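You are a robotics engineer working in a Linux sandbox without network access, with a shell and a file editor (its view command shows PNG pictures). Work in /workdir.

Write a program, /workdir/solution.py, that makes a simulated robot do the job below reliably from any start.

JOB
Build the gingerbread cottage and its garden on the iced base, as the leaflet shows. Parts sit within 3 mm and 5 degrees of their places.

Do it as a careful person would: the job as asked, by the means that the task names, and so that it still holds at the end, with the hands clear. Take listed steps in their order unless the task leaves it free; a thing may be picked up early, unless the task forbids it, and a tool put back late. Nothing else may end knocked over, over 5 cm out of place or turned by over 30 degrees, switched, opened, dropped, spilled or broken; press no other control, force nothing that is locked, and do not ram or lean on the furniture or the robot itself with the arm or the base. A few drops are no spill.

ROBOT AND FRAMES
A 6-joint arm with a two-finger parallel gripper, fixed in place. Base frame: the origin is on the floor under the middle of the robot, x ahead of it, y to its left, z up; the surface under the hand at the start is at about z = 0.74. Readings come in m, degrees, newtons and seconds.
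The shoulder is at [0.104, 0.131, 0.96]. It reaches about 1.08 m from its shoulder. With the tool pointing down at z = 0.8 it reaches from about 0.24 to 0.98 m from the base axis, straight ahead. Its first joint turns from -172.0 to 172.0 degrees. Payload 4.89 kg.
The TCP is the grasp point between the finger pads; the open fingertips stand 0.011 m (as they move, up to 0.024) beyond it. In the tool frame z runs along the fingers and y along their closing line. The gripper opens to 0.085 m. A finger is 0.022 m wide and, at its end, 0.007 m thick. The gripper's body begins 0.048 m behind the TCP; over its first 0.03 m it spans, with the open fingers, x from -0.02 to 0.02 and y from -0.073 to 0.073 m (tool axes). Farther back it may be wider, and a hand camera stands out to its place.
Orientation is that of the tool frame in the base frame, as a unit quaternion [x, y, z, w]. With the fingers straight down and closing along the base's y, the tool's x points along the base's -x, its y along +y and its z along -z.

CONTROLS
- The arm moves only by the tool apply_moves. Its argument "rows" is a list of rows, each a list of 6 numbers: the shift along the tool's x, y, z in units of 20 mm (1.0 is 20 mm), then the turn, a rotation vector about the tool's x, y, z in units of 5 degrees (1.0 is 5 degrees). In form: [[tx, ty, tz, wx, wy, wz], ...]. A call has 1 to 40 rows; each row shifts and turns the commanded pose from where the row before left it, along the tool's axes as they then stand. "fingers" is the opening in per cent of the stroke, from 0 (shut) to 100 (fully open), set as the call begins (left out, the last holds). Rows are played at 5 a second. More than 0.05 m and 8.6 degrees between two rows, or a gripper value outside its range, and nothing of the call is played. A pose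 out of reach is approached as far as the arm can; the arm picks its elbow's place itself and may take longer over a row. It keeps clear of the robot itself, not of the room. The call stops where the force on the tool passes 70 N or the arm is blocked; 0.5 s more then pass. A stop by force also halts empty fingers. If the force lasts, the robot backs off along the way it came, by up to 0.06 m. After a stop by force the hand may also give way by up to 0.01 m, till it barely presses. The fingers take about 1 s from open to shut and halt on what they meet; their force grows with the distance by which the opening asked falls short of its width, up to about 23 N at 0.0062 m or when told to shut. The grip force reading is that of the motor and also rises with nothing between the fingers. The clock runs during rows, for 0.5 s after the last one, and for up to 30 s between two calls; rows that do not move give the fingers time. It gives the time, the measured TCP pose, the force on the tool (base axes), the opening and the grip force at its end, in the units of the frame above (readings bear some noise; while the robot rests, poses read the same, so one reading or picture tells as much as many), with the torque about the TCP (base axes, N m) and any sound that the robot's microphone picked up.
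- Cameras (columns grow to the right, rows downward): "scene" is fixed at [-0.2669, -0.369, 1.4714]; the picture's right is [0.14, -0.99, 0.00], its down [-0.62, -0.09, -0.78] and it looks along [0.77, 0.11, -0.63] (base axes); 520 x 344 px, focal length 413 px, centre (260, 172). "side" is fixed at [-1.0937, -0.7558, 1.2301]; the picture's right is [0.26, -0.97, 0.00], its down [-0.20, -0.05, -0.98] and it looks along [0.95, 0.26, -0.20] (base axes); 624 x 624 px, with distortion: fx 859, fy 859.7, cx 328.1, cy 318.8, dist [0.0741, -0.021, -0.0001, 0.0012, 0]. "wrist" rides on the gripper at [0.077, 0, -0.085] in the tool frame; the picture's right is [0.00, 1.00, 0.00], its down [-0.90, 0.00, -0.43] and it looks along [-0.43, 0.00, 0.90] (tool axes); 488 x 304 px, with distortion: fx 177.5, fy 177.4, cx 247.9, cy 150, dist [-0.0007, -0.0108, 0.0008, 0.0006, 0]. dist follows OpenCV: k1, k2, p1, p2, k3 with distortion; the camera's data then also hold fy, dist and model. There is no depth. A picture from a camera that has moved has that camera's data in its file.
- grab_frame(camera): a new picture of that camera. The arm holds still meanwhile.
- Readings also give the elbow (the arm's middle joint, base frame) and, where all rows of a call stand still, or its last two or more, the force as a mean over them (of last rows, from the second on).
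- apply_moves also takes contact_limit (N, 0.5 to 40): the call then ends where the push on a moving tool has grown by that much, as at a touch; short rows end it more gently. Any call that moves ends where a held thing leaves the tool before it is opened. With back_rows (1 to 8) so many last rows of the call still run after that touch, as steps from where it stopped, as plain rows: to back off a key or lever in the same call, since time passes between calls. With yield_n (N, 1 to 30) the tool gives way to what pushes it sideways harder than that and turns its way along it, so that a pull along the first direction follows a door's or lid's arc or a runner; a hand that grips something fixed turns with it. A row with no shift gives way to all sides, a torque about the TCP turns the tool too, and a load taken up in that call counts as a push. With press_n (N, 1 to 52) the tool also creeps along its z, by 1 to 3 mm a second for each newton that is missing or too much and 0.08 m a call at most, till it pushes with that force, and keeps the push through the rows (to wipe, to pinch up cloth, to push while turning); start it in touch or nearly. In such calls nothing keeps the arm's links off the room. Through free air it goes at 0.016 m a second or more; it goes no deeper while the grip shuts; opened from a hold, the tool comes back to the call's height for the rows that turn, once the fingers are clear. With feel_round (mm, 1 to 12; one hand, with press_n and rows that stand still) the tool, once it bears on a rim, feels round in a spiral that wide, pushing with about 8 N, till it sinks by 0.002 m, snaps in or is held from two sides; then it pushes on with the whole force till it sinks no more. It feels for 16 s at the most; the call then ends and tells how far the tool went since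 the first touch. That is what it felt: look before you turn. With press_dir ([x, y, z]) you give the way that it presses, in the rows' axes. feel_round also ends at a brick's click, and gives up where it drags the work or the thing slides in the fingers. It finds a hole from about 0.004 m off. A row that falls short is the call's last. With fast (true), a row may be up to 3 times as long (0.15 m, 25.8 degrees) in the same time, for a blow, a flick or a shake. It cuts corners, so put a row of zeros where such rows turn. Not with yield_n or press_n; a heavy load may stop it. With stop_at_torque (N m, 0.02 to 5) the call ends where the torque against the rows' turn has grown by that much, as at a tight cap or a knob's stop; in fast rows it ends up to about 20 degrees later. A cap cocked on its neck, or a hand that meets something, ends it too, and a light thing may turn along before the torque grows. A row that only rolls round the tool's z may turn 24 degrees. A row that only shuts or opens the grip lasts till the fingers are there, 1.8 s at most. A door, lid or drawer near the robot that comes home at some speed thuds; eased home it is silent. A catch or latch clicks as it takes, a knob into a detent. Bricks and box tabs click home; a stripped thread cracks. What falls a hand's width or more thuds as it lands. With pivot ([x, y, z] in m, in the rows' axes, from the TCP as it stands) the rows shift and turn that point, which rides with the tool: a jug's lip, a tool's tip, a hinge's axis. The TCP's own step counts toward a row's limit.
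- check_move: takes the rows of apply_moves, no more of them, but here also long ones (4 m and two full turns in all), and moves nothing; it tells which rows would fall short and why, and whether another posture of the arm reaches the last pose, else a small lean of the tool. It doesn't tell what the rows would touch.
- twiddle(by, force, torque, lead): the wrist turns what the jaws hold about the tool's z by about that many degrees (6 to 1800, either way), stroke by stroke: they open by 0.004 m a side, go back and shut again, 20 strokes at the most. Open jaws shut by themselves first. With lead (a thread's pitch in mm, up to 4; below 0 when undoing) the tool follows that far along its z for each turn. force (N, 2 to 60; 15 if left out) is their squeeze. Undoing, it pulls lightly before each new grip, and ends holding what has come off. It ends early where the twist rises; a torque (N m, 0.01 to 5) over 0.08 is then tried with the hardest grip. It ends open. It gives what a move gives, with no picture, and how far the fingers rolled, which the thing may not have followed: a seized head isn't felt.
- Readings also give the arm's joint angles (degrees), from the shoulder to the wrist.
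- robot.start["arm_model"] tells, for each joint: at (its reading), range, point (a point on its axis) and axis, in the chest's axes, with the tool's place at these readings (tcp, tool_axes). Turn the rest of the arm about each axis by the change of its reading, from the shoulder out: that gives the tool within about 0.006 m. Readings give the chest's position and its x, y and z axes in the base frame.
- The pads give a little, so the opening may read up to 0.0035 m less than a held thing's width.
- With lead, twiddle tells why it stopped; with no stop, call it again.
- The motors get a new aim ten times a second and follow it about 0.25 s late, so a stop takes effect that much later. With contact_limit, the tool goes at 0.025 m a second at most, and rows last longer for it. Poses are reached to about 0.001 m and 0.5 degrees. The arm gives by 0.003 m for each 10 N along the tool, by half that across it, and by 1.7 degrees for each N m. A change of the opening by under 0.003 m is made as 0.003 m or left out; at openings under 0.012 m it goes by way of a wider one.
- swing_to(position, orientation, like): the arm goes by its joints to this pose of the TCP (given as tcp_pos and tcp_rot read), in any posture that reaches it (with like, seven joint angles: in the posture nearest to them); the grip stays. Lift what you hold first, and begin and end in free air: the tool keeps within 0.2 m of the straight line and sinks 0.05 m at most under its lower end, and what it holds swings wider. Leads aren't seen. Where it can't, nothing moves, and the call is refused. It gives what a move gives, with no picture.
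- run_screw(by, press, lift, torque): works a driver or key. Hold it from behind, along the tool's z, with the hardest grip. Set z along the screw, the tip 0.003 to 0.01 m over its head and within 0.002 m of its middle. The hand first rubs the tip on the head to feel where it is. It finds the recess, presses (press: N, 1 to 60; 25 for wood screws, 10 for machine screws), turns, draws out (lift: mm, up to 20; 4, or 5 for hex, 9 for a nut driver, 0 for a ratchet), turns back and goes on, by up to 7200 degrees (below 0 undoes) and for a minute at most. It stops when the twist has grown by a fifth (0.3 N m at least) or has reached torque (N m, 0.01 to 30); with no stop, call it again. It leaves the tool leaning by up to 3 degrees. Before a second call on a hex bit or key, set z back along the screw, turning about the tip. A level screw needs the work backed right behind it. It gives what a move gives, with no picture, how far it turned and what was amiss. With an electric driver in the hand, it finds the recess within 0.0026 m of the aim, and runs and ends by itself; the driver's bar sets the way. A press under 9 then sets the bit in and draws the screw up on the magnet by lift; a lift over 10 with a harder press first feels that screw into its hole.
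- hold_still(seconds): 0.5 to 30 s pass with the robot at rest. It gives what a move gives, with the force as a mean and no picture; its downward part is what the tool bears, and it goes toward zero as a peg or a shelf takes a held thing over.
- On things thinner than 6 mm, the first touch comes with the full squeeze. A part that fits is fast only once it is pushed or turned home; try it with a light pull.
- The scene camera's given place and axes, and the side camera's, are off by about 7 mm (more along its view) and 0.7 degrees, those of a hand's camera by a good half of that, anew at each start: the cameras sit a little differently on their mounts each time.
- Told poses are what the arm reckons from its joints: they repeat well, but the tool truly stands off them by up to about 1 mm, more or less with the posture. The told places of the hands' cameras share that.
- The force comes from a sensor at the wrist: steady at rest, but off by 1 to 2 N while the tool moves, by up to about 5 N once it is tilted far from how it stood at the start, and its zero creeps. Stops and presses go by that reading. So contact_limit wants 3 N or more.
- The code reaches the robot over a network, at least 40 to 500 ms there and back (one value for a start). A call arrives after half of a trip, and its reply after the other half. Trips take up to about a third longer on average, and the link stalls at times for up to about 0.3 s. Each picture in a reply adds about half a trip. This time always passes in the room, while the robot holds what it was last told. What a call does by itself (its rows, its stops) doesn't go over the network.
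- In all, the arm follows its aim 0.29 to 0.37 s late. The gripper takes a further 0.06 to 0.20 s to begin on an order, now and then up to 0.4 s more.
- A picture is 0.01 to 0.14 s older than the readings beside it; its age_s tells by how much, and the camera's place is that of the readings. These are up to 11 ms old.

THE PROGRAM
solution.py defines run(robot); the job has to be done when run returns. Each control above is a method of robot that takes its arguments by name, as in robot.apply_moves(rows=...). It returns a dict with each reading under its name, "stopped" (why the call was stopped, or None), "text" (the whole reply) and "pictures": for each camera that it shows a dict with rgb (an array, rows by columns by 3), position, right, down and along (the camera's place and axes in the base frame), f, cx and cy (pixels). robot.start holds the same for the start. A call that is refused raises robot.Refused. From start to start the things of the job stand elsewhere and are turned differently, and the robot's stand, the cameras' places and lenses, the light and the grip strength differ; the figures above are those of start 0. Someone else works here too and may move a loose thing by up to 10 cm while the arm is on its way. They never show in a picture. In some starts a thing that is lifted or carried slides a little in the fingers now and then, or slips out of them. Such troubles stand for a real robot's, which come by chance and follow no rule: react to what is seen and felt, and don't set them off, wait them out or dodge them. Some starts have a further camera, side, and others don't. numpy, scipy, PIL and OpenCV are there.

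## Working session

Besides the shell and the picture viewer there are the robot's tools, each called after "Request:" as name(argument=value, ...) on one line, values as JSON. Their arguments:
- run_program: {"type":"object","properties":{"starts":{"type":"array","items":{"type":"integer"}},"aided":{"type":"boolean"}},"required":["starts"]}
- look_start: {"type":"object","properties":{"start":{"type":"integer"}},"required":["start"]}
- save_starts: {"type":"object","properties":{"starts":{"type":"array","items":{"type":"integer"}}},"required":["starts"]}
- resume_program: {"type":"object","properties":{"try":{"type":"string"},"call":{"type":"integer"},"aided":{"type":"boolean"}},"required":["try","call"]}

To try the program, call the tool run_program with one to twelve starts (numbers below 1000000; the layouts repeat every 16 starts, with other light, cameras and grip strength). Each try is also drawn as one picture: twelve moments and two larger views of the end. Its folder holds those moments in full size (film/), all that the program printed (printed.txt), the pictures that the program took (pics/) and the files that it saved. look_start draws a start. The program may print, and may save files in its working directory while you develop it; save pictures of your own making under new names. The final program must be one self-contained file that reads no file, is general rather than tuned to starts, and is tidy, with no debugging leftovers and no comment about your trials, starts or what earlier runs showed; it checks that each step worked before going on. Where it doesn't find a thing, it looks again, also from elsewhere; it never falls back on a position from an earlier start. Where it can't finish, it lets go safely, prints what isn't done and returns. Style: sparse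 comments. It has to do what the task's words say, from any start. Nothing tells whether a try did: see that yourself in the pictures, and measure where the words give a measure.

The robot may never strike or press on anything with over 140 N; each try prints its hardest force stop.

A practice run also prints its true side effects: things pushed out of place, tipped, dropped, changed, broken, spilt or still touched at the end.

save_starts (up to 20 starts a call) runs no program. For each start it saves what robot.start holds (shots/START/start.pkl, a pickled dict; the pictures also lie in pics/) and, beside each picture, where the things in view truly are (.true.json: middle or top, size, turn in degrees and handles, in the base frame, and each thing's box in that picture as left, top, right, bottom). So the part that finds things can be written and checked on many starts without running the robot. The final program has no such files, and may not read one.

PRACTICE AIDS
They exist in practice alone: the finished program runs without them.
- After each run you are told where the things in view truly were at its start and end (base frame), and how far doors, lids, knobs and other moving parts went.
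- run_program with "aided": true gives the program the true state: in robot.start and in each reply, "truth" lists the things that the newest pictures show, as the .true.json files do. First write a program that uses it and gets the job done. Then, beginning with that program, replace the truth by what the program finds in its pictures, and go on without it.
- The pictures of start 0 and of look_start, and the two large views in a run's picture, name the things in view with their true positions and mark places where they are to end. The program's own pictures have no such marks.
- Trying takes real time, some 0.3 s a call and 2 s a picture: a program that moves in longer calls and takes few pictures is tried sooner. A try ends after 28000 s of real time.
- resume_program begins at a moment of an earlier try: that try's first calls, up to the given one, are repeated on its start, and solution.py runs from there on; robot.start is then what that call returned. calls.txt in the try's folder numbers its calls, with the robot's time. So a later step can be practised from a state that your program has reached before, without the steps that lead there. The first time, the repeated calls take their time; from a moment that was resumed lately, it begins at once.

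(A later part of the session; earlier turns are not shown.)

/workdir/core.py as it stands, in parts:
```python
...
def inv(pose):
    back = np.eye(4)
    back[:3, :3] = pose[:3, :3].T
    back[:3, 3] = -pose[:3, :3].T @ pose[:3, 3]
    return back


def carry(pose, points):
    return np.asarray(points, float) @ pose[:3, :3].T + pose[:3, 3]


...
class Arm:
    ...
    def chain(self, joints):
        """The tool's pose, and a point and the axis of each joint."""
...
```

```bash
cd /workdir && cat src/30_arm.py src/40_job.py
```

```text
# ---------------------------------------------------------------- the arm

STILL = [0.0] * 6
TRAVEL_STEP = 30.0
FINE_STEP = 3.0


def hand_balls(opening):
    """Rows of centre and radius that cover the hand and its camera, in the tool frame."""
    tip, inner = fingertip(opening), opening / 2
    balls = []
    for side in (-1, 1):
        balls += [(x, side * (inner + y), tip - 0.5, 0.5) for x in (-10.5, -3.5, 3.5, 10.5) for y in (0.5, 6.5)]
        balls += [(x, side * (inner + 4 + 0.2 * back), tip - back, 4)
                  for x in (-7, 0, 7) for back in (4, 10, 16, 22, 28, 34)]
        joint, knuckle = np.array([inner + 22, tip - 48]), np.array([51 + 0.12 * opening, -63 - 0.27 * opening])
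        links = [joint + (knuckle - joint) * k for k in np.linspace(-0.15, 1, 6)] + [(inner + 10, tip - 40)]
        balls += [(x, side * y, z, 9) for x in (-8, 8) for y, z in links]
        balls += [(x, side * (inner / 2 + 10), z, 11) for x in (-9, 9) for z in (-40, -55, -70)]
    balls += [(0, 0, z, 42) for z in range(-92, -250, -25)]
    return np.array(balls + [(86, 0, -102, 28), (55, 0, -128, 22)], float)


class Arm:
    def __init__(self, robot):
        self.robot = robot
        model = robot.start['arm_model']
        chest = np.array(robot.start['chest position']) * 1000
        self.zero, self.limits = np.array(model['at']), np.array(model['range'])
        self.points, self.axes = np.array(model['point']) * 1000 + chest, np.array(model['axis'])
        x_axis, _, z_axis = model['tool_axes']
        self.rest = from_axes(np.array(model['tcp']) * 1000 + chest, x_axis, z_axis)
        self.note(robot.start)
        self.aim = self.tool

    def note(self, reply):
        self.tool = frame(np.array(reply['tcp_pos']) * 1000,
                          Rotation.from_quat(reply['tcp_rot']).as_rotvec(degrees=True))
        self.joints = np.array(reply['joint angles'], float)
        self.opening = reply['gripper_width'] * 1000
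        self.force = np.array(reply.get('mean force') or reply['wrist_force'], float)
        self.stopped = reply['stopped']

    def chain(self, joints):
        """The tool's pose, and a point and the axis of each joint."""
        pose, points, axes = np.eye(4), [], []
        for angle, point, axis in zip(joints - self.zero, self.points, self.axes):
            points.append(carry(pose, point))
            axes.append(pose[:3, :3] @ axis)
            pose = pose @ frame(point, axis * angle) @ frame(-point)
        return pose @ self.rest, np.array(points), np.array(axes)

    def solve(self, goal, joints):
        for _ in range(12):
            pose, points, axes = self.chain(joints)
            miss = np.r_[goal[:3, 3] - pose[:3, 3], 4 * turn_of(goal @ inv(pose))]
            if np.linalg.norm(miss) < 1:
                within = (joints >= self.limits[:, 0] + 3) & (joints <= self.limits[:, 1] - 3)
                return joints if within[self.axes.any(1)].all() and joints[3] > 15 else None
            slope = np.vstack([np.radians(np.cross(axes, pose[:3, 3] - points)).T, 4 * axes.T])
            joints = joints + np.clip(np.linalg.solve(slope.T @ slope + 0.02 * np.eye(7), slope.T @ miss), -25, 25)
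        return None

    def link_balls(self, joints):
        points = self.chain(joints)[1]
        centres = np.vstack([np.linspace(points[3], points[4], 8), np.linspace(points[4], points[5], 4),
                             np.linspace(points[5], points[6], 3)])
        return np.column_stack([centres, np.full(len(centres), 58.0)])

    def route(self, start, joints, goal):
        """A straight way to the goal that the joints allow: a function of progress, and stations on it."""
        quaternion = Rotation.from_matrix(goal[:3, :3] @ start[:3, :3].T).as_quat()
        short = (2 * np.degrees(np.arctan2(quaternion[2], quaternion[3])) + 180) % 360 - 180
        lean = turn_of(yawed((0, 0, 0), -short) @ goal @ inv(start))
        shift = goal[:3, 3] - start[:3, 3]
        for yaw in (short, short - np.copysign(360, short)):
            def way(done, yaw=yaw):
                pose = yawed((0, 0, 0), yaw * done) @ frame(turn=lean * done) @ start
                pose[:3, 3] = start[:3, 3] + shift * done
                return pose

            turn = abs(yaw) + np.linalg.norm(lean)
            stations, now = [], joints
            for done in np.linspace(0, 1, 2 + int(max(turn / 12, np.linalg.norm(shift) / 15)))[1:]:
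                now = self.solve(way(done), now)
                if now is None:
                    break
                stations.append((way(done), now))
            else:
                return way, turn, stations
        return None

    def play(self, poses, **options):
        """Rows count from the commanded pose, which no reading tells, so aim keeps track of it."""
        for first in range(0, len(poses), 40):
            batch = poses[first:first + 40]
            steps = [inv(last) @ pose for last, pose in zip([self.aim] + batch, batch)]
            rows = [[float(v) for v in np.r_[step[:3, 3] / 20, turn_of(step) / 5]] for step in steps]
            self.note(self.robot.apply_moves(rows=rows, **options))
            self.aim = self.tool if self.stopped else batch[-1]
            if self.stopped:
                return False
        return True

    def move(self, *goals, step=TRAVEL_STEP):
        """Goes through the goals in free air."""
        poses, pose, joints = [], self.aim, self.joints
        for goal in goals:
            found = self.route(pose, joints, goal)
            if found is None:
                raise Trouble('a pose is out of reach')
            way, turn, stations = found
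            count = 1 + int(max(turn / 7.5, gap(pose, goal)[0] / step))
            poses += [way(done) for done in np.linspace(0, 1, count + 1)[1:]]
            pose, joints = goal, stations[-1][1]
        if not self.play(poses + [pose]):
            raise Trouble('the arm was stopped: ' + self.stopped)
        miss = inv(self.aim) @ self.tool
        self.aim = self.aim @ frame(0.3 * miss[:3, 3], 0.3 * turn_of(miss))

    def land(self, goal):
        """Comes down exactly on the goal. The joints stick in small moves, so each try starts from above."""
        for _ in range(4):
            self.move(raised(goal, 14), goal, step=8)
            if np.linalg.norm((self.tool - goal)[:2, 3]) + gap(self.tool, goal)[1] < 0.55:
                break

    def feel(self, goal, limit=4.0, step=FINE_STEP):
        """Creeps straight to the goal, or till it touches something. Gives the way left."""
        shift = self.aim[:3, 3] - goal[:3, 3]
        count = 1 + int(np.linalg.norm(shift) / step)
        if self.play([frame(shift * left) @ goal for left in np.linspace(1, 0, count + 1)[1:]], contact_limit=limit):
            return 0.0
        left = (self.tool - goal)[:3, 3] @ unit(shift)
        self.aim = frame(unit(shift) * left) @ goal
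        return left

    def fingers(self, opening):
        self.note(self.robot.apply_moves(rows=[STILL] * 2, fingers=float(np.clip(opening / 0.87, 0, 100))))
        return self.opening

    def picture(self, camera):
        return self.robot.grab_frame(camera=camera)['pictures'][camera]


# ---------------------------------------------------------------- the job

CAMERA = frame((77, 0, -85), (0, -25.5, 0))
DOWN = frame(turn=(0, 180, 0))
HALF_TURN = yawed((0, 0, 0), 180)
IN_PLANE = (3, 0.5, 3, 0.5, 3, 0.5)


def hand_down(point, heading):
    """The tool pointing down, with its camera looking toward the heading."""
    return yawed(point, heading) @ DOWN


def viewpoint(target, heading, elevation, distance):
    return yawed(target, heading) @ frame(turn=(0, 90 + elevation, 0)) @ frame((0, 0, -distance)) @ inv(CAMERA)


class Part:
    """home and place are in the board frame; pose is where the part was last seen, or None."""

    def __init__(self, name, shape, home, place, grip=0.0, heading=0.0, entry=0.0):
        self.name, self.shape, self.home, self.place = name, shape, home, place
        self.grip, self.heading, self.entry = grip, heading, entry
        self.pose = None
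        self.done = False


def kit():
    def wall(name, rack, side):
        return Part(name, WALL, frame((-300, rack, 0)), yawed((HOUSE[0] + 42 * side, HOUSE[1], SLOT_FLOOR), 90),
                    grip=66, heading=90, entry=10)

    def gable(name, rack, side):
        return Part(name, GABLE, frame((-300, rack, 0)), frame((HOUSE[0], HOUSE[1] + 40 * side, ICING)),
                    grip=102, heading=180, entry=56)

    def roof(name, row, yaw):
        place = yawed((*HOUSE, ICING + 118), yaw) @ frame(turn=(0, 45, 0)) @ frame((41.2, 0, 0))
        return Part(name, ROOF, yawed((240, row, 0), 90), place, heading=yaw)

    return [wall('left wall', -100, -1), wall('right wall', -30, 1),
            gable('window gable', 110, 1), gable('door gable', 40, -1),
            roof('left roof', -90, 180), roof('right roof', 10, 0),
            Part('candy stick', STICK, frame((355, -40, 20)), frame((*HOUSE, ICING + 124)), heading=90),
            Part('notched tree', NOTCHED_TREE, frame((225, 105, 0)), frame((*TREE, SLOT_FLOOR)),
                 grip=72, heading=180, entry=10),
            Part('pointed tree', POINTED_TREE, frame((325, 105, 0)), yawed((*TREE, SLOT_FLOOR), 90),
                 grip=107.5, heading=90, entry=82),
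            Part('lollipop', LOLLIPOP, None, frame((*HOLE, SLOT_FLOOR + 66)), entry=10)]


FIXTURES = [(box(1000, 1000, -60, -BOARD_THICKNESS), frame()), (box(420, 150, -BOARD_THICKNESS, 0), frame()),
            (box(128, 98, 0, ICING), frame()), (box(13, 13, 0, 20), frame((-210, -100, 0))),
            *[(box(70, 12, 0, 12), frame((-300, y, 0))) for y in (-100, -30, 40, 110)],
            *[(box(44, 12, 0, 12), frame((x, 105, 0))) for x in (225, 325)],
            *[(box(14, 6, 0, 18), frame((355, y, 0))) for y in (-78, -2)],
            (Prism([(235, -10), (370, 270), (500, 270), (500, -10)], 600), yawed((0, 0, 0), 90))]


class Job:
    def __init__(self, robot):
        self.arm = Arm(robot)
        self.first_pictures = robot.start['pictures']
        self.parts = kit()
        self.mount = np.eye(4)
        self.board = None
        self.load = None
        self.held = None

    # -------- seeing

    def look(self):
        return View(self.arm.picture('wrist'), self.mount, self.arm.tool, self.arm.opening)

    def look_at(self, target, heading, elevation=64.5, distance=200):
        """A picture of a point of the board frame, from the nearest viewpoint that is free."""
        for turn, lower, farther in sorted(itertools.product((0, 30, -30, 60, -60), (0, 10, 20), (0, 40, 80)),
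                                           key=lambda k: abs(k[0]) / 2 + k[1] + k[2] / 4):
            plan = self.plan(self.board @ viewpoint(target, heading + turn, elevation - lower, distance + farther), 8)
            if plan:
                self.arm.move(*plan)
                return self.look()
        raise Trouble('no viewpoint is free')

    def things(self, *but):
        """Shapes and poses of the fixtures and the known parts."""
        found = [(shape, self.board @ pose) for shape, pose in FIXTURES]
        found += [(part.shape, part.pose) for part in self.parts
                  if part.pose is not None and part is not self.load and part not in but]
        return found

    def screens(self, *but):
        """All that may hide an edge in a picture."""
        load = [(self.load.shape, self.arm.tool @ self.held)] if self.load and self.load not in but else []
        return self.things(*but)[2:] + load

    def survey(self):
        """Finds the base, and calibrates the hand's camera on it."""
        arm = self.arm
        height = TABLE + BOARD_THICKNESS
        views = [View(picture, tool=arm.tool if name == 'wrist' else None, opening=arm.opening)
                 for name, picture in self.first_pictures.items()]
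        guesses = sorted((spot_base(view, height, arm.tool[:2, 3], 750, 6) for view in views), key=lambda g: -g[0])
        spots = [pose[:2, 3] for score, pose in guesses if score > 0.4]
        spots += [600 * np.array([np.cos(a), np.sin(a)]) for a in np.radians([-30, 0, -60, 30])]
        for spot in spots:
            heading = np.degrees(np.arctan2(spot[1], spot[0]))
            goal = hand_down((*(spot - 40 * unit(spot)), height + 280), heading)
            if arm.route(arm.tool, arm.joints, goal) is None:
                continue
            arm.move(goal)
            view = self.look()
            score, board = spot_base(view, height, spot, 330, 3)
            if score > 0.45:
                board, share = refine([view], BASE_TOP, board, (10, 10, 20, 0, 0, 5), reaches=(4, 3, 2, 1.5))
                if share > 0.6:
                    break
        else:
            raise Trouble('the iced base was not found')
        self.board = board
        views, boards = [], []
        for heading, elevation in ((90, 85), (90, 52), (0, 75), (-30, 58), (180, 60), (170, 82)):
            view = self.look_at((0, 0, ICING), heading, elevation, 185)
            board = search([view], BASE_TOP, around(self.board, x=(10, 1), y=(10, 1), z=(8, 4)))
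            board, share = refine([view], BASE_TOP, board, (5, 5, 8, 2, 2, 2), reaches=(4, 3, 2, 1.5))
            if share > 0.5:
                views.append(view)
                boards.append(board)
        if len(views) < 4:
            raise Trouble('the iced base was not seen well enough')
        self.mount, self.board, miss = calibrate(views, boards, self.board)
        if miss > 0.5:
            raise Trouble('the views of the base do not agree')
        for part in self.parts:
            part.pose = None if part.home is None else self.board @ part.home

    # -------- moving

    def clearance(self, balls, things):
        return min((shape.distance(carry(inv(pose), balls[:, :3])) - balls[:, 3]).min() for shape, pose in things)

    def tool_balls(self, opening=None):
        balls = hand_balls(self.arm.opening if opening is None else opening)
        if self.load:
            rims = np.vstack([self.load.shape.edges(1e4 * np.array(eye))[::2, :3] for eye in ((0, 1, 0), (1, 0.5, -1))])
            balls = np.vstack([balls, np.column_stack([carry(self.held, rims), np.zeros(len(rims))])])
        return balls

    def room(self, stations, balls, things):
        swept = [np.column_stack([carry(pose, balls[:, :3]), balls[:, 3]]) for pose, _ in stations]
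        return self.clearance(np.vstack(swept + [self.arm.link_balls(joints) for _, joints in stations]), things)

    def plan(self, goal, margin=2.0):
        """The lowest free way to the goal: up, across and down. None if there is none."""
        arm, things, balls = self.arm, self.things(), self.tool_balls()
        if self.room([(goal, arm.joints)], balls, things) < margin:
            return None
        low, high = sorted((arm.aim[2, 3], goal[2, 3]))
        for height in (low, *np.arange(high, self.board[2, 3] + 330, 20)):
            corners = [raised(pose, max(height - pose[2, 3], 0)) for pose in (arm.aim, goal)] + [goal]
            pose, joints, legs = arm.tool, arm.joints, []
            for corner in corners:
                found = arm.route(pose, joints, corner)
                if found is None:
                    break
                legs.append(found[2])
                pose, joints = found[2][-1]
            else:
                if self.room(legs[1], balls, things) > 12 and self.room(legs[2], balls, things) >= margin:
                    return [c for c, last in zip(corners, [arm.aim] + corners) if max(gap(c, last)) > 0.01] or [goal]
        return None

    def travel(self, *goals):
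        """Goes to the first of these poses that has a free way, and gives it."""
        for goal in goals:
            plan = self.plan(goal)
            if plan:
                self.arm.move(*plan)
                return goal
        raise Trouble('no way is free')

    # -------- holding

    def grasp(self, part, width):
        if abs(self.arm.fingers(0) - width) > 3.5:
            raise Trouble('the fingers did not close on it')
        self.load, self.held = part, inv(self.arm.tool) @ part.pose

    def release(self, opening):
        self.load.pose = self.arm.tool @ self.held
        self.load = self.held = None
        self.arm.fingers(opening)

    def take_bearings(self):
        """Measures the base and the held part in one picture. Gives the board's pose as it shows there."""
        part, tool, view = self.load, self.arm.tool, self.look()
        doubt = (0, 0.5, 0, 0.5, 0, 0.5) if isinstance(part.shape, Prism) else (1, 1, 1, 1, 1, 1)
        if part.shape is STICK:
            doubt = (1, 1, 1, 1, 0, 1)
        if part.shape is LOLLIPOP:
            doubt = (1, 1, 1, 2, 2, 0)
        pose, share = refine([view], part.shape, tool @ self.held, doubt)
        self.held = inv(tool) @ pose
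        board, share = refine([view], BASE_TOP, self.board, (1, 1, 0.5, 0, 0, 0.2), self.screens())
        return board

    # -------- the biscuits that stand in slots

    def fetch_biscuit(self, part):
        arm, home = self.arm, self.board @ part.home
        top = part.shape.high[2]
        arm.fingers(24)
        views = [self.look_at(part.home[:3, 3] + (0, 0, top / 2), 150, 64.5, 130 + top / 2)]
        pose = search(views, part.shape, around(home, x=(5, 1), rx=(7, 0.7)), self.screens(part))
        part.pose, share = refine(views, part.shape, pose, (3, 0.7, 0.5, 4, 0.2, 0.5), self.screens(part))
        self.travel(*[frame(carry(part.pose, (0, 0, top)) - carry(home, (0, 0, top))) @ home
                      @ hand_down((0, 0, top + 32), heading) for heading in (180, 0)])
        views.append(self.look())
        part.pose, share = refine(views, part.shape, part.pose, (3, 0.7, 0.5, 4, 0.2, 0.5), self.screens(part))
        if share < 0.4:
            raise Trouble('it is not in its rack')
        local = inv(home) @ part.pose
        upright = home @ frame((local[0, 3], np.clip(local[1, 3], -0.4, 0.4), 0))
        facing = 180 if arm.tool[:3, 0] @ home[:3, 0] > 0 else 0
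        grip = upright @ hand_down((0, 0, part.grip), facing)
        aside = frame(carry(part.pose, (0, 0, part.grip - 8)) - carry(upright, (0, 0, part.grip - 8)))
        arm.move(aside @ raised(grip, top + 28 - part.grip))
        if arm.feel(aside @ grip, 5, 5) > 1.5:
            raise Trouble('the fingers met something')
        arm.move(grip)
        part.pose = upright
        self.grasp(part, 7)
        self.look()
        arm.move(raised(grip, 26), step=6)
        self.look()

    def seat_biscuit(self, part):
        arm = self.arm
        ways = [part.place @ turn for turn in (np.eye(4), HALF_TURN)]
        facing = self.board @ hand_down((0, 0, 0), part.heading)
        place = min(ways, key=lambda way: gap(self.board @ way @ inv(self.held), facing)[1])
        self.travel(raised(self.board @ place @ inv(self.held), part.entry + 8))
        for attempt in range(3):
            seat = self.take_bearings() @ place
            goal = seat @ inv(self.held)
            if part.entry == 10:
                half = part.shape.outline[0, 0]
                tilt = np.degrees(np.arcsin(6.0 / (2 * half)))

                def corner_at(x, z, tilt):
                    return seat @ frame((x, 0, z), (0, tilt, 0)) @ frame((-half, 0, 0)) @ inv(self.held)

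                arm.land(corner_at(half - 2.5, 13, tilt))
                if arm.feel(corner_at(half - 2.5, 5.5, tilt), 4) == 0:
                    arm.move(corner_at(half + 1.5, 5.5, tilt), corner_at(half + 1.5, 5, 0), raised(goal, 4), step=1.5)
            else:
                arm.land(raised(goal, part.entry + 3))
            left = arm.feel(raised(goal, -2.5), 5)
            if left < 4:
                break
            arm.move(raised(goal, part.entry + 8), step=6)
        else:
            raise Trouble('it did not go into its slot')
        self.look()
        self.release(22)
        arm.move(raised(arm.aim, part.shape.high[2] - part.grip + 45), step=10)

    # -------- roofs and ridge

    def fetch_roof(self, part):
        arm = self.arm
        view = self.look_at((260, -40, 0), 90, 70, 280)
        taken = [other.pose[:3, 3] for other in self.parts if other.done]
        found = []
        for point in blobs(view, is_red, self.board[2, 3] + 18, 10):
            if all(np.linalg.norm(point - other) > 40 for other in taken):
                pose = yawed((*point[:2], self.board[2, 3]), 0)
                pose = search([view], ROOF, around(pose, x=(4, 2), y=(4, 2), rz=(90, 2)))
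                pose, share = refine([view], ROOF, pose, (4, 4, 4, 2, 2, 4))
                if share > 0.45:
                    found.append(pose)
        if not found:
            raise Trouble('it was not found')
        found.sort(key=lambda pose: np.linalg.norm(pose[:3, 3] - carry(self.board, part.home[:3, 3])))
        for roof, pose in zip([p for p in self.parts if p.shape is ROOF and not p.done], found):
            roof.pose = pose
        arm.fingers(40)
        grip = hand_down((0, 0, 32), 0)
        poses = sorted((part.pose, part.pose @ HALF_TURN),
                       key=lambda pose: gap(pose @ grip, self.board @ hand_down((0, 0, 0), 90))[1])
        hover = self.travel(*[pose @ frame((0, 0, 45)) @ grip for pose in poses])
        part.pose, share = refine([self.look()], ROOF, hover @ inv(frame((0, 0, 45)) @ grip), (3, 3, 1, 1, 1, 3))
        if share < 0.45:
            raise Trouble('it is no longer there')
        arm.move(part.pose @ frame((0, 0, 22)) @ grip)
        if arm.feel(part.pose @ grip, 5, 5) > 2:
            raise Trouble('the fingers met something')
        self.grasp(part, 18)
        self.look()
        arm.move(raised(arm.aim, 35), step=8)
        self.look()

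    def lay_roof(self, part):
        arm = self.arm
        self.travel(self.board @ part.place @ frame((-3, 0, 25)) @ inv(self.held))
        place = self.take_bearings() @ part.place
        arm.move(place @ frame((-1.5, 0, 12)) @ inv(self.held))
        left = arm.feel(place @ frame((-1.5, 0, -4)) @ inv(self.held), 3.5)
        if not 0.5 < left < 7:
            raise Trouble('it did not come to lie on the gables')
        self.release(34)
        arm.move(arm.aim @ frame((0, 0, -40)), step=10)

    def fetch_stick(self, part):
        arm = self.arm
        arm.fingers(32)
        views = [self.look_at(part.home[:3, 3], 45, 64.5, 170)]
        pose = search(views, STICK, around(self.board @ part.home, x=(5, 1), y=(20, 1)), self.screens(part))
        part.pose, share = refine(views, STICK, pose, (3, 3, 1, 1, 0, 2), self.screens(part))
        grip = hand_down((0, 0, fingertip(12) - 4), 90)
        self.travel(part.pose @ frame((0, 0, 30)) @ grip)
        views.append(self.look())
        part.pose, share = refine(views, STICK, part.pose, (3, 3, 1, 1, 0, 2), self.screens(part))
        if share < 0.4:
            raise Trouble('it is not in its cradle')
        arm.move(part.pose @ frame((0, 0, 14)) @ grip)
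        if arm.feel(part.pose @ grip, 5, 5) > 2:
            raise Trouble('the fingers met something')
        self.grasp(part, 12)
        self.look()
        arm.move(raised(arm.aim, 30), step=8)
        self.look()

    def lay_stick(self, part):
        arm = self.arm
        self.travel(self.board @ raised(part.place, 20) @ inv(self.held))
        goal = self.take_bearings() @ part.place @ inv(self.held)
        arm.move(raised(goal, 9))
        if arm.feel(raised(goal, -1), 3) > 4:
            raise Trouble('it did not come to lie on the ridge')
        self.release(20)
        arm.move(raised(arm.aim, 40), step=8)

    # -------- the lollipop

    def measure_lollipop(self, point):
        """The lollipop's pose from two close views of this place, or None."""
        height = self.board[2, 3]
        views, rays = [], []
        for heading in (45, 135):
            view = self.look_at(carry(inv(self.board), point), heading, 66, 170)
            seen = [p for p in blobs(view, is_orange, height + 12, 15) if np.linalg.norm(p - point) < 60]
            if not seen:
                return None
            point = min(seen, key=lambda p: np.linalg.norm(p - point))
            views.append(view)
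        screens = self.screens(self.parts[-1])
        ball = search(views, BALL, around(frame(point), x=(8, 1), y=(8, 1), z=(24, 1.5)), screens)
        ball, share = refine(views, BALL, ball, (3, 3, 3, 0, 0, 0), screens)
        if share < 0.5:
            return None
        poses = np.array([ball @ yawed((0, 0, 0), yaw) @ frame(turn=(0, 90 - dip, 0))
                          for yaw in range(0, 360, 2) for dip in range(-14, 27, 2)])
        pose = whitest(views, poses)
        pose, share = refine(views, LOLLIPOP, pose, (1, 1, 1, 3, 3, 0), screens)
        return pose if share > 0.5 else None

    def find_lollipop(self, part):
        height = self.board[2, 3]
        for target in ((-220, 0), (0, -120), (0, 140), (250, 0)):
            view = self.look_at((*target, 0), 90, 80, 300)
            for point in blobs(view, is_orange, height + 12, 15):
                part.pose = self.measure_lollipop(point)
                if part.pose is not None:
                    return
        raise Trouble('it was not found')

    def fetch_lollipop(self, part):
        arm = self.arm
        arm.fingers(44)
        self.find_lollipop(part)
        things, balls = self.things(part), hand_balls(44)
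        level = from_axes(part.pose[:3, 3], UP, part.pose[:3, 2])
        for slant, roll in sorted(itertools.product((42, 34, 50, 26, 58, 66), (0, 12, -12, 24, -24)),
                                  key=lambda k: abs(k[0] - 42) + abs(k[1])):
            grip = level @ frame(turn=(0, 0, roll)) @ frame(turn=(0, slant, 0)) @ frame(turn=(180, 0, 0)) @ frame((2, 0, 8 - fingertip(30)))
            hover = grip @ frame((0, 0, -45))
            if self.room([(grip, arm.joints)], balls, things) > 1.5 and self.plan(hover):
                break
        else:
            raise Trouble('no way is free')
        self.travel(hover)
        pose, share = refine([self.look()], LOLLIPOP, part.pose, (1, 1, 1, 1, 1, 0), self.screens(part))
        if share < 0.4:
            raise Trouble('it is no longer there')
        grip = frame(pose[:3, 3] - part.pose[:3, 3]) @ grip
        part.pose = pose
        arm.move(grip @ frame((0, 0, -22)))
        if arm.feel(grip, 4, 5) > 2:
            raise Trouble('the fingers met something')
        self.grasp(part, 30)
        self.look()
        arm.move(raised(arm.aim, 40), step=8)
        self.look()

    def plant_lollipop(self, part):
        arm = self.arm
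        ways = [part.place @ yawed((0, 0, 0), yaw) for yaw in range(0, 360, 15)]
        ways.sort(key=lambda way: (way @ inv(self.held))[:3, 2] @ (1, 0, 0))
        things, balls = self.things(), hand_balls(44)
        ways = [way for way in ways if self.room([(self.board @ way @ inv(self.held), arm.joints)], balls, things) > 4]
        hover = self.travel(*[raised(self.board @ way @ inv(self.held), 20) for way in ways])
        place = inv(self.board) @ raised(hover, -20) @ self.held
        for attempt in range(4):
            goal = self.take_bearings() @ place @ inv(self.held)
            arm.land(raised(goal, 13))
            self.look()
            left = arm.feel(raised(goal, -8), 3.5)
            self.look()
            if left < 12:
                break
            arm.move(raised(goal, 16), step=6)
        else:
            raise Trouble('it did not go into its hole')
        self.release(44)
        arm.move(arm.aim @ frame((0, 0, -45)), step=10)

    def run(self):
        self.survey()
        for part in self.parts:
            if part.shape is ROOF:
                self.fetch_roof(part)
                self.lay_roof(part)
            elif part.shape is STICK:
                self.fetch_stick(part)
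                self.lay_stick(part)
            elif part.shape is LOLLIPOP:
                self.fetch_lollipop(part)
                self.plant_lollipop(part)
            else:
                self.fetch_biscuit(part)
                self.seat_biscuit(part)
            part.done = True
            view = self.look_at(carry(inv(self.board), part.pose[:3, 3]) + (0, 0, 30 * isinstance(part.shape, Prism)), 135, 55, 200)
            refine([view], part.shape, part.pose, (2, 2, 2, 3, 3, 3), self.screens(part))


def run(robot):
    Job(robot).run()
```

```bash
cd /workdir && cat src/dbg.py; cat tmp/fits.py tmp/strip.py
```

```text
# ---- development only
import pickle, traceback, time, os
_LOG = {'views': [], 'fits': [], 'calls': []}
_job = [None]
def _fmt(pose):
    return '%s %s' % (np.round(pose[:3, 3], 2).tolist(), np.round(turn_of(pose), 2).tolist())
_view_init = View.__init__
def _vi(self, picture, mount=np.eye(4), tool=None, opening=None):
    _view_init(self, picture, mount, tool, opening)
    self.n = len(_LOG['views'])
    _LOG['views'].append((picture, mount, tool, opening))
View.__init__ = _vi
def _name(shape):
    return [k for k, v in globals().items() if v is shape and k.isupper()][0]
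_refine = refine
def refine(views, shape, pose, doubt, *a, **k):
    out = _refine(views, shape, pose, doubt, *a, **k)
    others = a[0] if a else k.get('others', ())
    b = _job[0].board if _job[0].board is not None else np.eye(4)
    pts = [v.project(carry(out[0], v.visible_edges(shape, out[0], others)[:, :3])) for v in views]
    _LOG['fits'].append(([v.n for v in views], _name(shape), pose, out[0], out[1], pts, b))
    print('  fit#%d %s views %s share %.2f moved %s at %s' % (len(_LOG['fits']) - 1, _name(shape), [v.n for v in views], out[1], _fmt(inv(pose) @ out[0]), _fmt(inv(b) @ out[0])))
    return out
_note = Arm.note
def _nt(self, reply):
    _note(self, reply)
    self.reply = reply
    _LOG['calls'].append({k: v for k, v in reply.items() if k not in ('pictures', 'arm_model')})
    extra = [l for l in reply['text'].split('\n') if l.split(':')[0] not in ('clock', 'tcp_pos', 'tcp_rot', 'wrist_force', 'mean force', 'torque', 'gripper_width', 'gripper_force', 'joint angles', 'elbow', 'chest position', 'chest axes', "joints allow a turn about the tool's z of") and 'changed by as much' not in l]
    if extra: print('  !! t=%.1f' % reply['clock'], extra)
Arm.note = _nt
def _wrap(cls, name, post=None):
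    f = getattr(cls, name)
    def g(self, *a, **k):
        if post is None: print('==', name, [getattr(x, 'name', '') for x in a], 't=%.0f' % self.arm.reply['clock'], 'cpu %.0f' % time.process_time())
        try:
            r = f(self, *a, **k)
        except Trouble as e:
            if post is None: print('  TROUBLE in', name, e)
            raise
        if post: post(self, r, *a, **k)
        return r
    setattr(cls, name, g)
def _pm(self, r, *goals, **k):
    d, a = gap(self.tool, goals[-1])
    if d > 0.45 or a > 0.25: print('  landed off %.2f mm %.2f deg' % (d, a))
_wrap(Arm, 'move', _pm)
_wrap(Arm, 'feel', lambda self, r, goal, *a, **k: print('  feel left %.2f' % r, np.round((inv(goal) @ self.tool)[:3, 3], 2), 'stop' if self.stopped else '', self.force, 'w %.1f' % self.opening))
_wrap(Arm, 'fingers', lambda self, r, o: o == 0 and print('  shut ->', round(r, 1), self.force, self.reply['gripper_force']))
_wrap(Job, 'survey', lambda self, r: print('  mount', _fmt(self.mount), 'board', _fmt(self.board)))
for _n in list(vars(Job)):
    if _n.split('_')[0] in ('fetch', 'seat', 'lay', 'plant', 'find', 'check', 'rescue', 'stand', 'shove'): _wrap(Job, _n)
_job_init = Job.__init__
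def _ji(self, robot):
    _job[0] = self
    _job_init(self, robot)
Job.__init__ = _ji
_run = run
def run(robot):
    try:
        _run(robot)
    except Exception:
        print(traceback.format_exc())
    finally:
        print('END t=%.0f cpu %.0f views %d' % (_job[0].arm.reply['clock'], time.process_time(), len(_LOG['views'])))
        pickle.dump(_LOG, open('log.pkl', 'wb'))
import sys; sys.path.insert(0,'/workdir')
from core import *
import pickle, glob
run=glob.glob(f'/workdir/runs/{int(sys.argv[1]):03d}_*')[0]
L=pickle.load(open(run+'/log.pkl','rb'))
ims=[];S=float(__import__('os').environ.get('S',2))
for a in sys.argv[2:]:
    if a[0]=='v': items=[(int(a[1:]),None,a)]
    else:
        f=L['fits'][int(a)]; items=[(n,p,'#%s v%d %s %.2f'%(a,n,f[1],f[4])) for n,p in zip(f[0],f[5])]
    for n,p,t in items:
        v=View(*L['views'][n]); im=v.rgb[:,:,::-1].astype('u1')
        im=cv2.resize(im,None,fx=S,fy=S,interpolation=cv2.INTER_CUBIC)
        cs=cv2.findContours(cv2.resize(v.free,None,fx=S,fy=S),cv2.RETR_LIST,cv2.CHAIN_APPROX_NONE)[0]; cv2.drawContours(im,cs,-1,(160,80,0),1)
        if p is not None:
            for q in (p+0.5)*S-0.5: cv2.circle(im,tuple(np.round(q*16).astype(int)),10,(0,255,0),-1,cv2.LINE_AA,4)
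        W=int(320*S);H=int(260*S)
        c=(p.mean(0)*S if p is not None and len(p) else np.array([244,130])*S)
        x0=int(np.clip(c[0]-W/2,0,im.shape[1]-W));y0=int(np.clip(c[1]-H/2,0,im.shape[0]-H))
        im=im[y0:y0+H,x0:x0+W].copy(); cv2.putText(im,t,(5,18),0,0.55,(0,255,255),1,cv2.LINE_AA); ims.append(im)
cols=min(3,len(ims))
while len(ims)%cols: ims.append(ims[0]*0)
cv2.imwrite('/workdir/tmp/a.png',np.vstack([np.hstack(ims[i:i+cols]) for i in range(0,len(ims),cols)]))
import sys; sys.path.insert(0,'/workdir')
from core import *
import pickle, glob
run=glob.glob(f'/workdir/runs/{int(sys.argv[1]):03d}_*')[0]
L=pickle.load(open(run+'/log.pkl','rb'))
ims=[]
for n in map(int,sys.argv[2:]):
    im=L['views'][n][0]['rgb'][20:260,234:262,::-1]
    im=(255*(im/255.)**0.6).astype('u1')
    im=cv2.resize(im,None,fx=4,fy=4,interpolation=cv2.INTER_CUBIC)
    cv2.putText(im,str(n),(5,18),0,0.55,(0,255,255),1,cv2.LINE_AA); ims.append(im)
cv2.imwrite('/workdir/tmp/b.png',np.hstack(ims))
```

```bash
cd /workdir && grep -n -A60 "fetch_lollipop" runs/009_start7/printed.txt | tail -70; ls runs/009_start7 runs/009_start7/film; python3 tmp/fits.py 9 v75 v76 v77 v78 v79 v80
```

```text
188:== fetch_lollipop ['lollipop'] t=354 cpu 13
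189-== find_lollipop ['lollipop'] t=356 cpu 13
190-  landed off 0.79 mm 0.26 deg
191-  landed off 1.04 mm 0.12 deg
192-  landed off 0.53 mm 0.23 deg
193-  fit#55 BALL views [72, 73] share 0.76 moved [-0.22, -0.19, 0.56] [0.0, 0.0, 0.0] at [-179.74, 136.38, 14.06] [0.0, 0.0, 134.89]
194-  fit#56 LOLLIPOP views [72, 73] share 0.65 moved [0.1, -0.11, -0.05] [0.32, 0.06, 0.0] at [-179.84, 136.33, 13.94] [35.71, 67.83, -47.2]
195-  landed off 0.50 mm 0.25 deg
196-  fit#57 LOLLIPOP views [74] share 0.77 moved [0.26, -0.32, 0.45] [0.47, -0.01, -0.0] at [-179.81, 135.73, 13.81] [36.1, 67.65, -47.5]
197-  landed off 0.54 mm 0.25 deg
198-  !! t=376.8 ['the forearm leant on something, up to 7 N']
199-  feel left 0.00 [-0.22 -0.18  0.07]  [-1.2  0.5  1.1] w 42.9
200-  shut -> 27.9 [-1.13  0.55  1.06] 22.8
201-== plant_lollipop ['lollipop'] t=381 cpu 14
202-  landed off 1.01 mm 0.20 deg
203-  fit#58 LOLLIPOP views [77] share 0.43 moved [-0.01, -0.16, 0.03] [-0.38, 0.02, 0.0] at [82.41, 51.36, 93.6] [-0.27, 0.59, -179.95]
204-  fit#59 BASE_TOP views [77] share 0.00 moved [0.0, 0.0, 0.0] [0.0, 0.0, 0.0] at [0.0, 0.0, 0.0] [0.0, 0.0, 0.0]
205-  landed off 0.86 mm 0.08 deg
206-  landed off 1.06 mm 0.08 deg
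207-  feel left 16.26 [-10.9   -0.22 -12.07] stop [-0.5 -0.6  0.4] w 27.9
208-  fit#60 LOLLIPOP views [80] share 0.53 moved [-0.32, -0.01, -0.16] [0.23, 1.4, -0.0] at [82.27, 51.94, 89.59] [2.31, -0.36, -179.95]
209-  fit#61 BASE_TOP views [80] share 0.97 moved [0.15, -0.13, -0.12] [0.0, 0.0, 0.05] at [0.15, -0.13, -0.12] [0.0, 0.0, 0.05]
210-  landed off 0.30 mm 0.29 deg
211-  feel left 16.21 [-11.04  -0.02 -11.88] stop [-0.5 -1.6  0.2] w 27.9
212-  landed off 0.52 mm 0.29 deg
213-  fit#62 LOLLIPOP views [83] share 0.50 moved [-0.24, 0.04, -0.28] [0.44, 0.87, 0.0] at [82.31, 51.68, 89.12] [1.35, -1.14, -179.96]
214-  fit#63 BASE_TOP views [83] share 0.93 moved [0.03, -0.32, -0.07] [0.0, 0.0, 0.05] at [0.03, -0.32, -0.07] [0.0, 0.0, 0.05]
215-  landed off 0.69 mm 0.11 deg
216-  feel left 15.46 [-10.54  -0.51 -11.31] stop [-1.5 -1.5  0.1] w 27.9
217-  landed off 0.46 mm 0.11 deg
218-  fit#64 LOLLIPOP views [86] share 0.42 moved [-0.04, -0.0, 0.01] [0.22, 0.03, 0.0] at [82.21, 52.1, 90.18] [0.19, -0.38, -180.0]
219-  fit#65 BASE_TOP views [86] share 0.00 moved [0.0, 0.0, 0.0] [0.0, 0.0, 0.0] at [0.0, 0.0, 0.0] [0.0, 0.0, 0.0]
220-  landed off 0.50 mm 0.17 deg
221-  landed off 0.56 mm 0.17 deg
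222-  landed off 0.66 mm 0.17 deg
223-  feel left 15.51 [-10.62  -0.17 -11.31] stop [-0.6 -1.5  0.5] w 27.9
224-  TROUBLE in plant_lollipop it did not go into its hole
225-Traceback (most recent call last):
226-  File "solution.py", line 1173, in run
227-    _run(robot)
228-    ~~~~^^^^^^^
229-  File "solution.py", line 1110, in run
230-    Job(robot).run()
231-    ~~~~~~~~~~~~~~^^
232-  File "solution.py", line 1100, in run
233-    self.plant_lollipop(part)
234-    ~~~~~~~~~~~~~~~~~~~^^^^^^
235-  File "solution.py", line 1149, in g
236-    r = f(self, *a, **k)
237-  File "solution.py", line 1085, in plant_lollipop
238-    raise Trouble('it did not go into its hole')
239-<run_path>.Trouble: it did not go into its hole
240-
241-END t=424 cpu 15 views 89
runs/009_start7:
calls.txt
film
film.png
log.pkl
pics
printed.txt
solution.py

runs/009_start7/film:
00_0s.png
01_32s.png
02_53s.png
03_76s.png
04_100s.png
05_130s.png
06_154s.png
07_194s.png
08_242s.png
09_301s.png
10_356s.png
11_424s.png
```

View /workdir/tmp/a.png

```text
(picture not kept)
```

```bash
cd /workdir && cat > tmp/zoom.py <<'EOF'
import sys; sys.path.insert(0,'/workdir')
from core import *
import pickle, glob
# zoom.py RUN x0 y0 w h scale views...
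run=glob.glob(f'/workdir/runs/{int(sys.argv[1]):03d}_*')[0]
L=pickle.load(open(run+'/log.pkl','rb'))
x0,y0,w,h,S=map(int,sys.argv[2:7])
ims=[]
for n in map(int,sys.argv[7:]):
    im=L['views'][n][0]['rgb'][y0:y0+h,x0:x0+w,::-1]
    im=cv2.resize(im,None,fx=S,fy=S,interpolation=cv2.INTER_CUBIC)
    cv2.putText(im,str(n),(5,18),0,0.55,(0,255,255),1,cv2.LINE_AA); ims.append(im)
cols=max(1,min(len(ims),1900//(w*S)))
while len(ims)%cols: ims.append(ims[0]*0)
cv2.imwrite('/workdir/tmp/b.png',np.vstack([np.hstack(ims[i:i+cols]) for i in range(0,len(ims),cols)]))
EOF
python3 tmp/zoom.py 9 228 85 40 60 7 77 78 79 80 81 82 83 84 85 86 87 88; python3 - <<'EOF'
import json,glob
for f in sorted(glob.glob('/workdir/shots/7/pics/*scene*.true.json')):
    print(open(f).read()[:6000])
EOF
```

```text
{"time_s": 0.0, "things": [{"name": "gingerbread wall", "centre": [0.633, 0.003, 0.783], "size": [0.116, 0.007, 0.066], "yaw": -135.0, "tilt": 0, "foot_top_z": [0.75, 0.816], "box": [259, 269, 288, 344]}, {"name": "gingerbread wall", "centre": [0.682, -0.046, 0.783], "size": [0.116, 0.007, 0.066], "yaw": -135.0, "tilt": 0, "foot_top_z": [0.75, 0.816], "box": [218, 258, 252, 331]}, {"name": "door gable", "centre": [0.732, -0.096, 0.809], "size": [0.141, 0.007, 0.118], "yaw": -135.0, "tilt": 0, "foot_top_z": [0.75, 0.868], "box": [177, 244, 219, 317]}, {"name": "window gable", "centre": [0.781, -0.145, 0.809], "size": [0.141, 0.007, 0.118], "yaw": -135.0, "tilt": 0, "foot_top_z": [0.75, 0.868], "box": [141, 235, 187, 305]}, {"name": "gingerbread roof", "centre": [0.258, -0.385, 0.763], "size": [0.076, 0.124, 0.026], "yaw": -45.0, "tilt": 0, "foot_top_z": [0.75, 0.776], "box": [323, 152, 363, 181]}, {"name": "gingerbread roof", "centre": [0.329, -0.456, 0.763], "size": [0.076, 0.124, 0.026], "yaw":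 -45.0, "tilt": 0, "foot_top_z": [0.75, 0.776], "box": [287, 145, 327, 173]}, {"name": "striped candy stick", "centre": [0.212, -0.502, 0.77], "size": [0.012, 0.12, 0.012], "yaw": -135.0, "tilt": 0, "foot_top_z": [0.764, 0.776], "box": [316, 132, 358, 144]}, {"name": "notched tree biscuit", "centre": [0.406, -0.513, 0.791], "size": [0.064, 0.007, 0.082], "yaw": -135.0, "tilt": 0, "foot_top_z": [0.75, 0.832], "box": [268, 127, 279, 158]}, {"name": "pointed tree biscuit", "centre": [0.336, -0.583, 0.802], "size": [0.064, 0.007, 0.104], "yaw": -135.0, "tilt": 0, "foot_top_z": [0.75, 0.854], "box": [281, 108, 288, 141]}, {"name": "orange lollipop", "centre": [0.739, -0.249, 0.756], "size": [0.03, 0.03, 0.081], "yaw": -112.0, "tilt": 70, "foot_top_z": [0.728, 0.784], "box": [183, 231, 197, 246]}, {"name": "iced cottage base", "centre": [0.491, -0.279, 0.759], "size": [0.256, 0.196, 0.018], "yaw": -135.0, "tilt": 0, "foot_top_z": [0.75, 0.768], "box": [219, 169, 335, 254]}, {"name": "grey biscuit board", "centre": [0.491, -0.279, 0.755], "size": [0.84, 0.3, 0.03], "yaw": -135.0, "tilt": 0, "foot_top_z": [0.74, 0.77], "box": [114, 125, 377, 344]}, {"name": "cottage leaflet", "centre": [0.865, -0.396, 0.873], "size": [0.42, 0.193, 0.265], "yaw": -147.0, "tilt": 0, "foot_top_z": [0.74, 1.005], "box": [0, 78, 202, 298]}]}
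```

View /workdir/tmp/b.png

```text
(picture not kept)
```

```bash
cd /workdir && cat > tmp/fore.py <<'EOF'
import sys; sys.path.insert(0,'/workdir')
from core import *
import pickle
L=pickle.load(open('runs/009_start7/log.pkl','rb'))
st=pickle.load(open('shots/7/start.pkl','rb'))
class R: start=st
arm=Arm(R)
board=L['fits'][-1][6]
for i,c in enumerate(L['calls']):
    if 'leant' in c['text']:
        for k in (i-2,i-1,i,i+1):
            j=np.array(L['calls'][k]['joint angles'],float)
            p,pts,ax=arm.chain(j)
            print(k,L['calls'][k]['clock'],j, 'tcp',np.round(carry(inv(board),p[:3,3])))
            print(np.round(carry(inv(board),pts)).tolist())
print(np.round(arm.points), np.round(arm.axes,2), arm.limits, arm.zero)
EOF
python3 tmp/fore.py; grep -n "376\.\|373\.\|374\.\|375\." runs/009_start7/calls.txt | cut -c1-200
```

```text
156 373.8 [-38.   34.7   0.  114.8 178.7  75.7 155.9] tcp [-162.  111.   66.]
[[107.0, -504.0, 211.0], [-30.0, -520.0, 211.0], [-30.0, -520.0, 211.0], [71.0, -264.0, 560.0], [47.0, -67.0, 222.0], [-79.0, -82.0, 222.0], [-119.0, 49.0, 187.0]]
157 375.1 [-37.3  38.1   0.  112.8 180.2  76.  156.5] tcp [-170.  120.   47.]
[[107.0, -504.0, 211.0], [-29.0, -522.0, 211.0], [-29.0, -522.0, 211.0], [66.0, -245.0, 545.0], [41.0, -56.0, 203.0], [-85.0, -72.0, 203.0], [-127.0, 58.0, 167.0]]
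158 376.8 [-36.8  41.3   0.  110.7 181.4  76.3 157. ] tcp [-176.  130.   28.]
[[107.0, -504.0, 211.0], [-29.0, -523.0, 211.0], [-29.0, -523.0, 211.0], [61.0, -227.0, 530.0], [35.0, -45.0, 184.0], [-91.0, -62.0, 184.0], [-133.0, 68.0, 148.0]]
159 378.4 [-36.8  41.2   0.  110.5 180.9  76.4 157. ] tcp [-176.  131.   29.]
[[107.0, -504.0, 211.0], [-29.0, -523.0, 211.0], [-29.0, -523.0, 211.0], [61.0, -227.0, 530.0], [35.0, -43.0, 185.0], [-91.0, -61.0, 185.0], [-133.0, 69.0, 149.0]]
[[  60.    0.  960.]
 [ 140.  113.  960.]
 [ 140.  113.  960.]
 [  79.   -5. 1385.]
 [ 386. -223. 1275.]
 [ 460. -119. 1275.]
 [ 541. -177. 1175.]] [[ 0.    0.    1.  ]
 [ 0.58  0.82  0.  ]
 [ 0.    0.    0.  ]
 [ 0.58  0.82  0.  ]
 [-0.58 -0.82  0.  ]
 [-0.82  0.58  0.  ]
 [-0.    0.   -1.  ]] [[-170.  170.]
 [ -95.  112.]
 [   0.    0.]
 [   2.  164.]
 [ -66.  273.]
 [-170.  170.]
 [-175.  175.]] [-35.35   2.49   0.   103.76 106.25  90.   -35.35]
227:227 373.8 s apply_moves
228:228 373.8 s grab_frame
229:229 375.1 s apply_moves
230:230 376.8 s apply_moves
```

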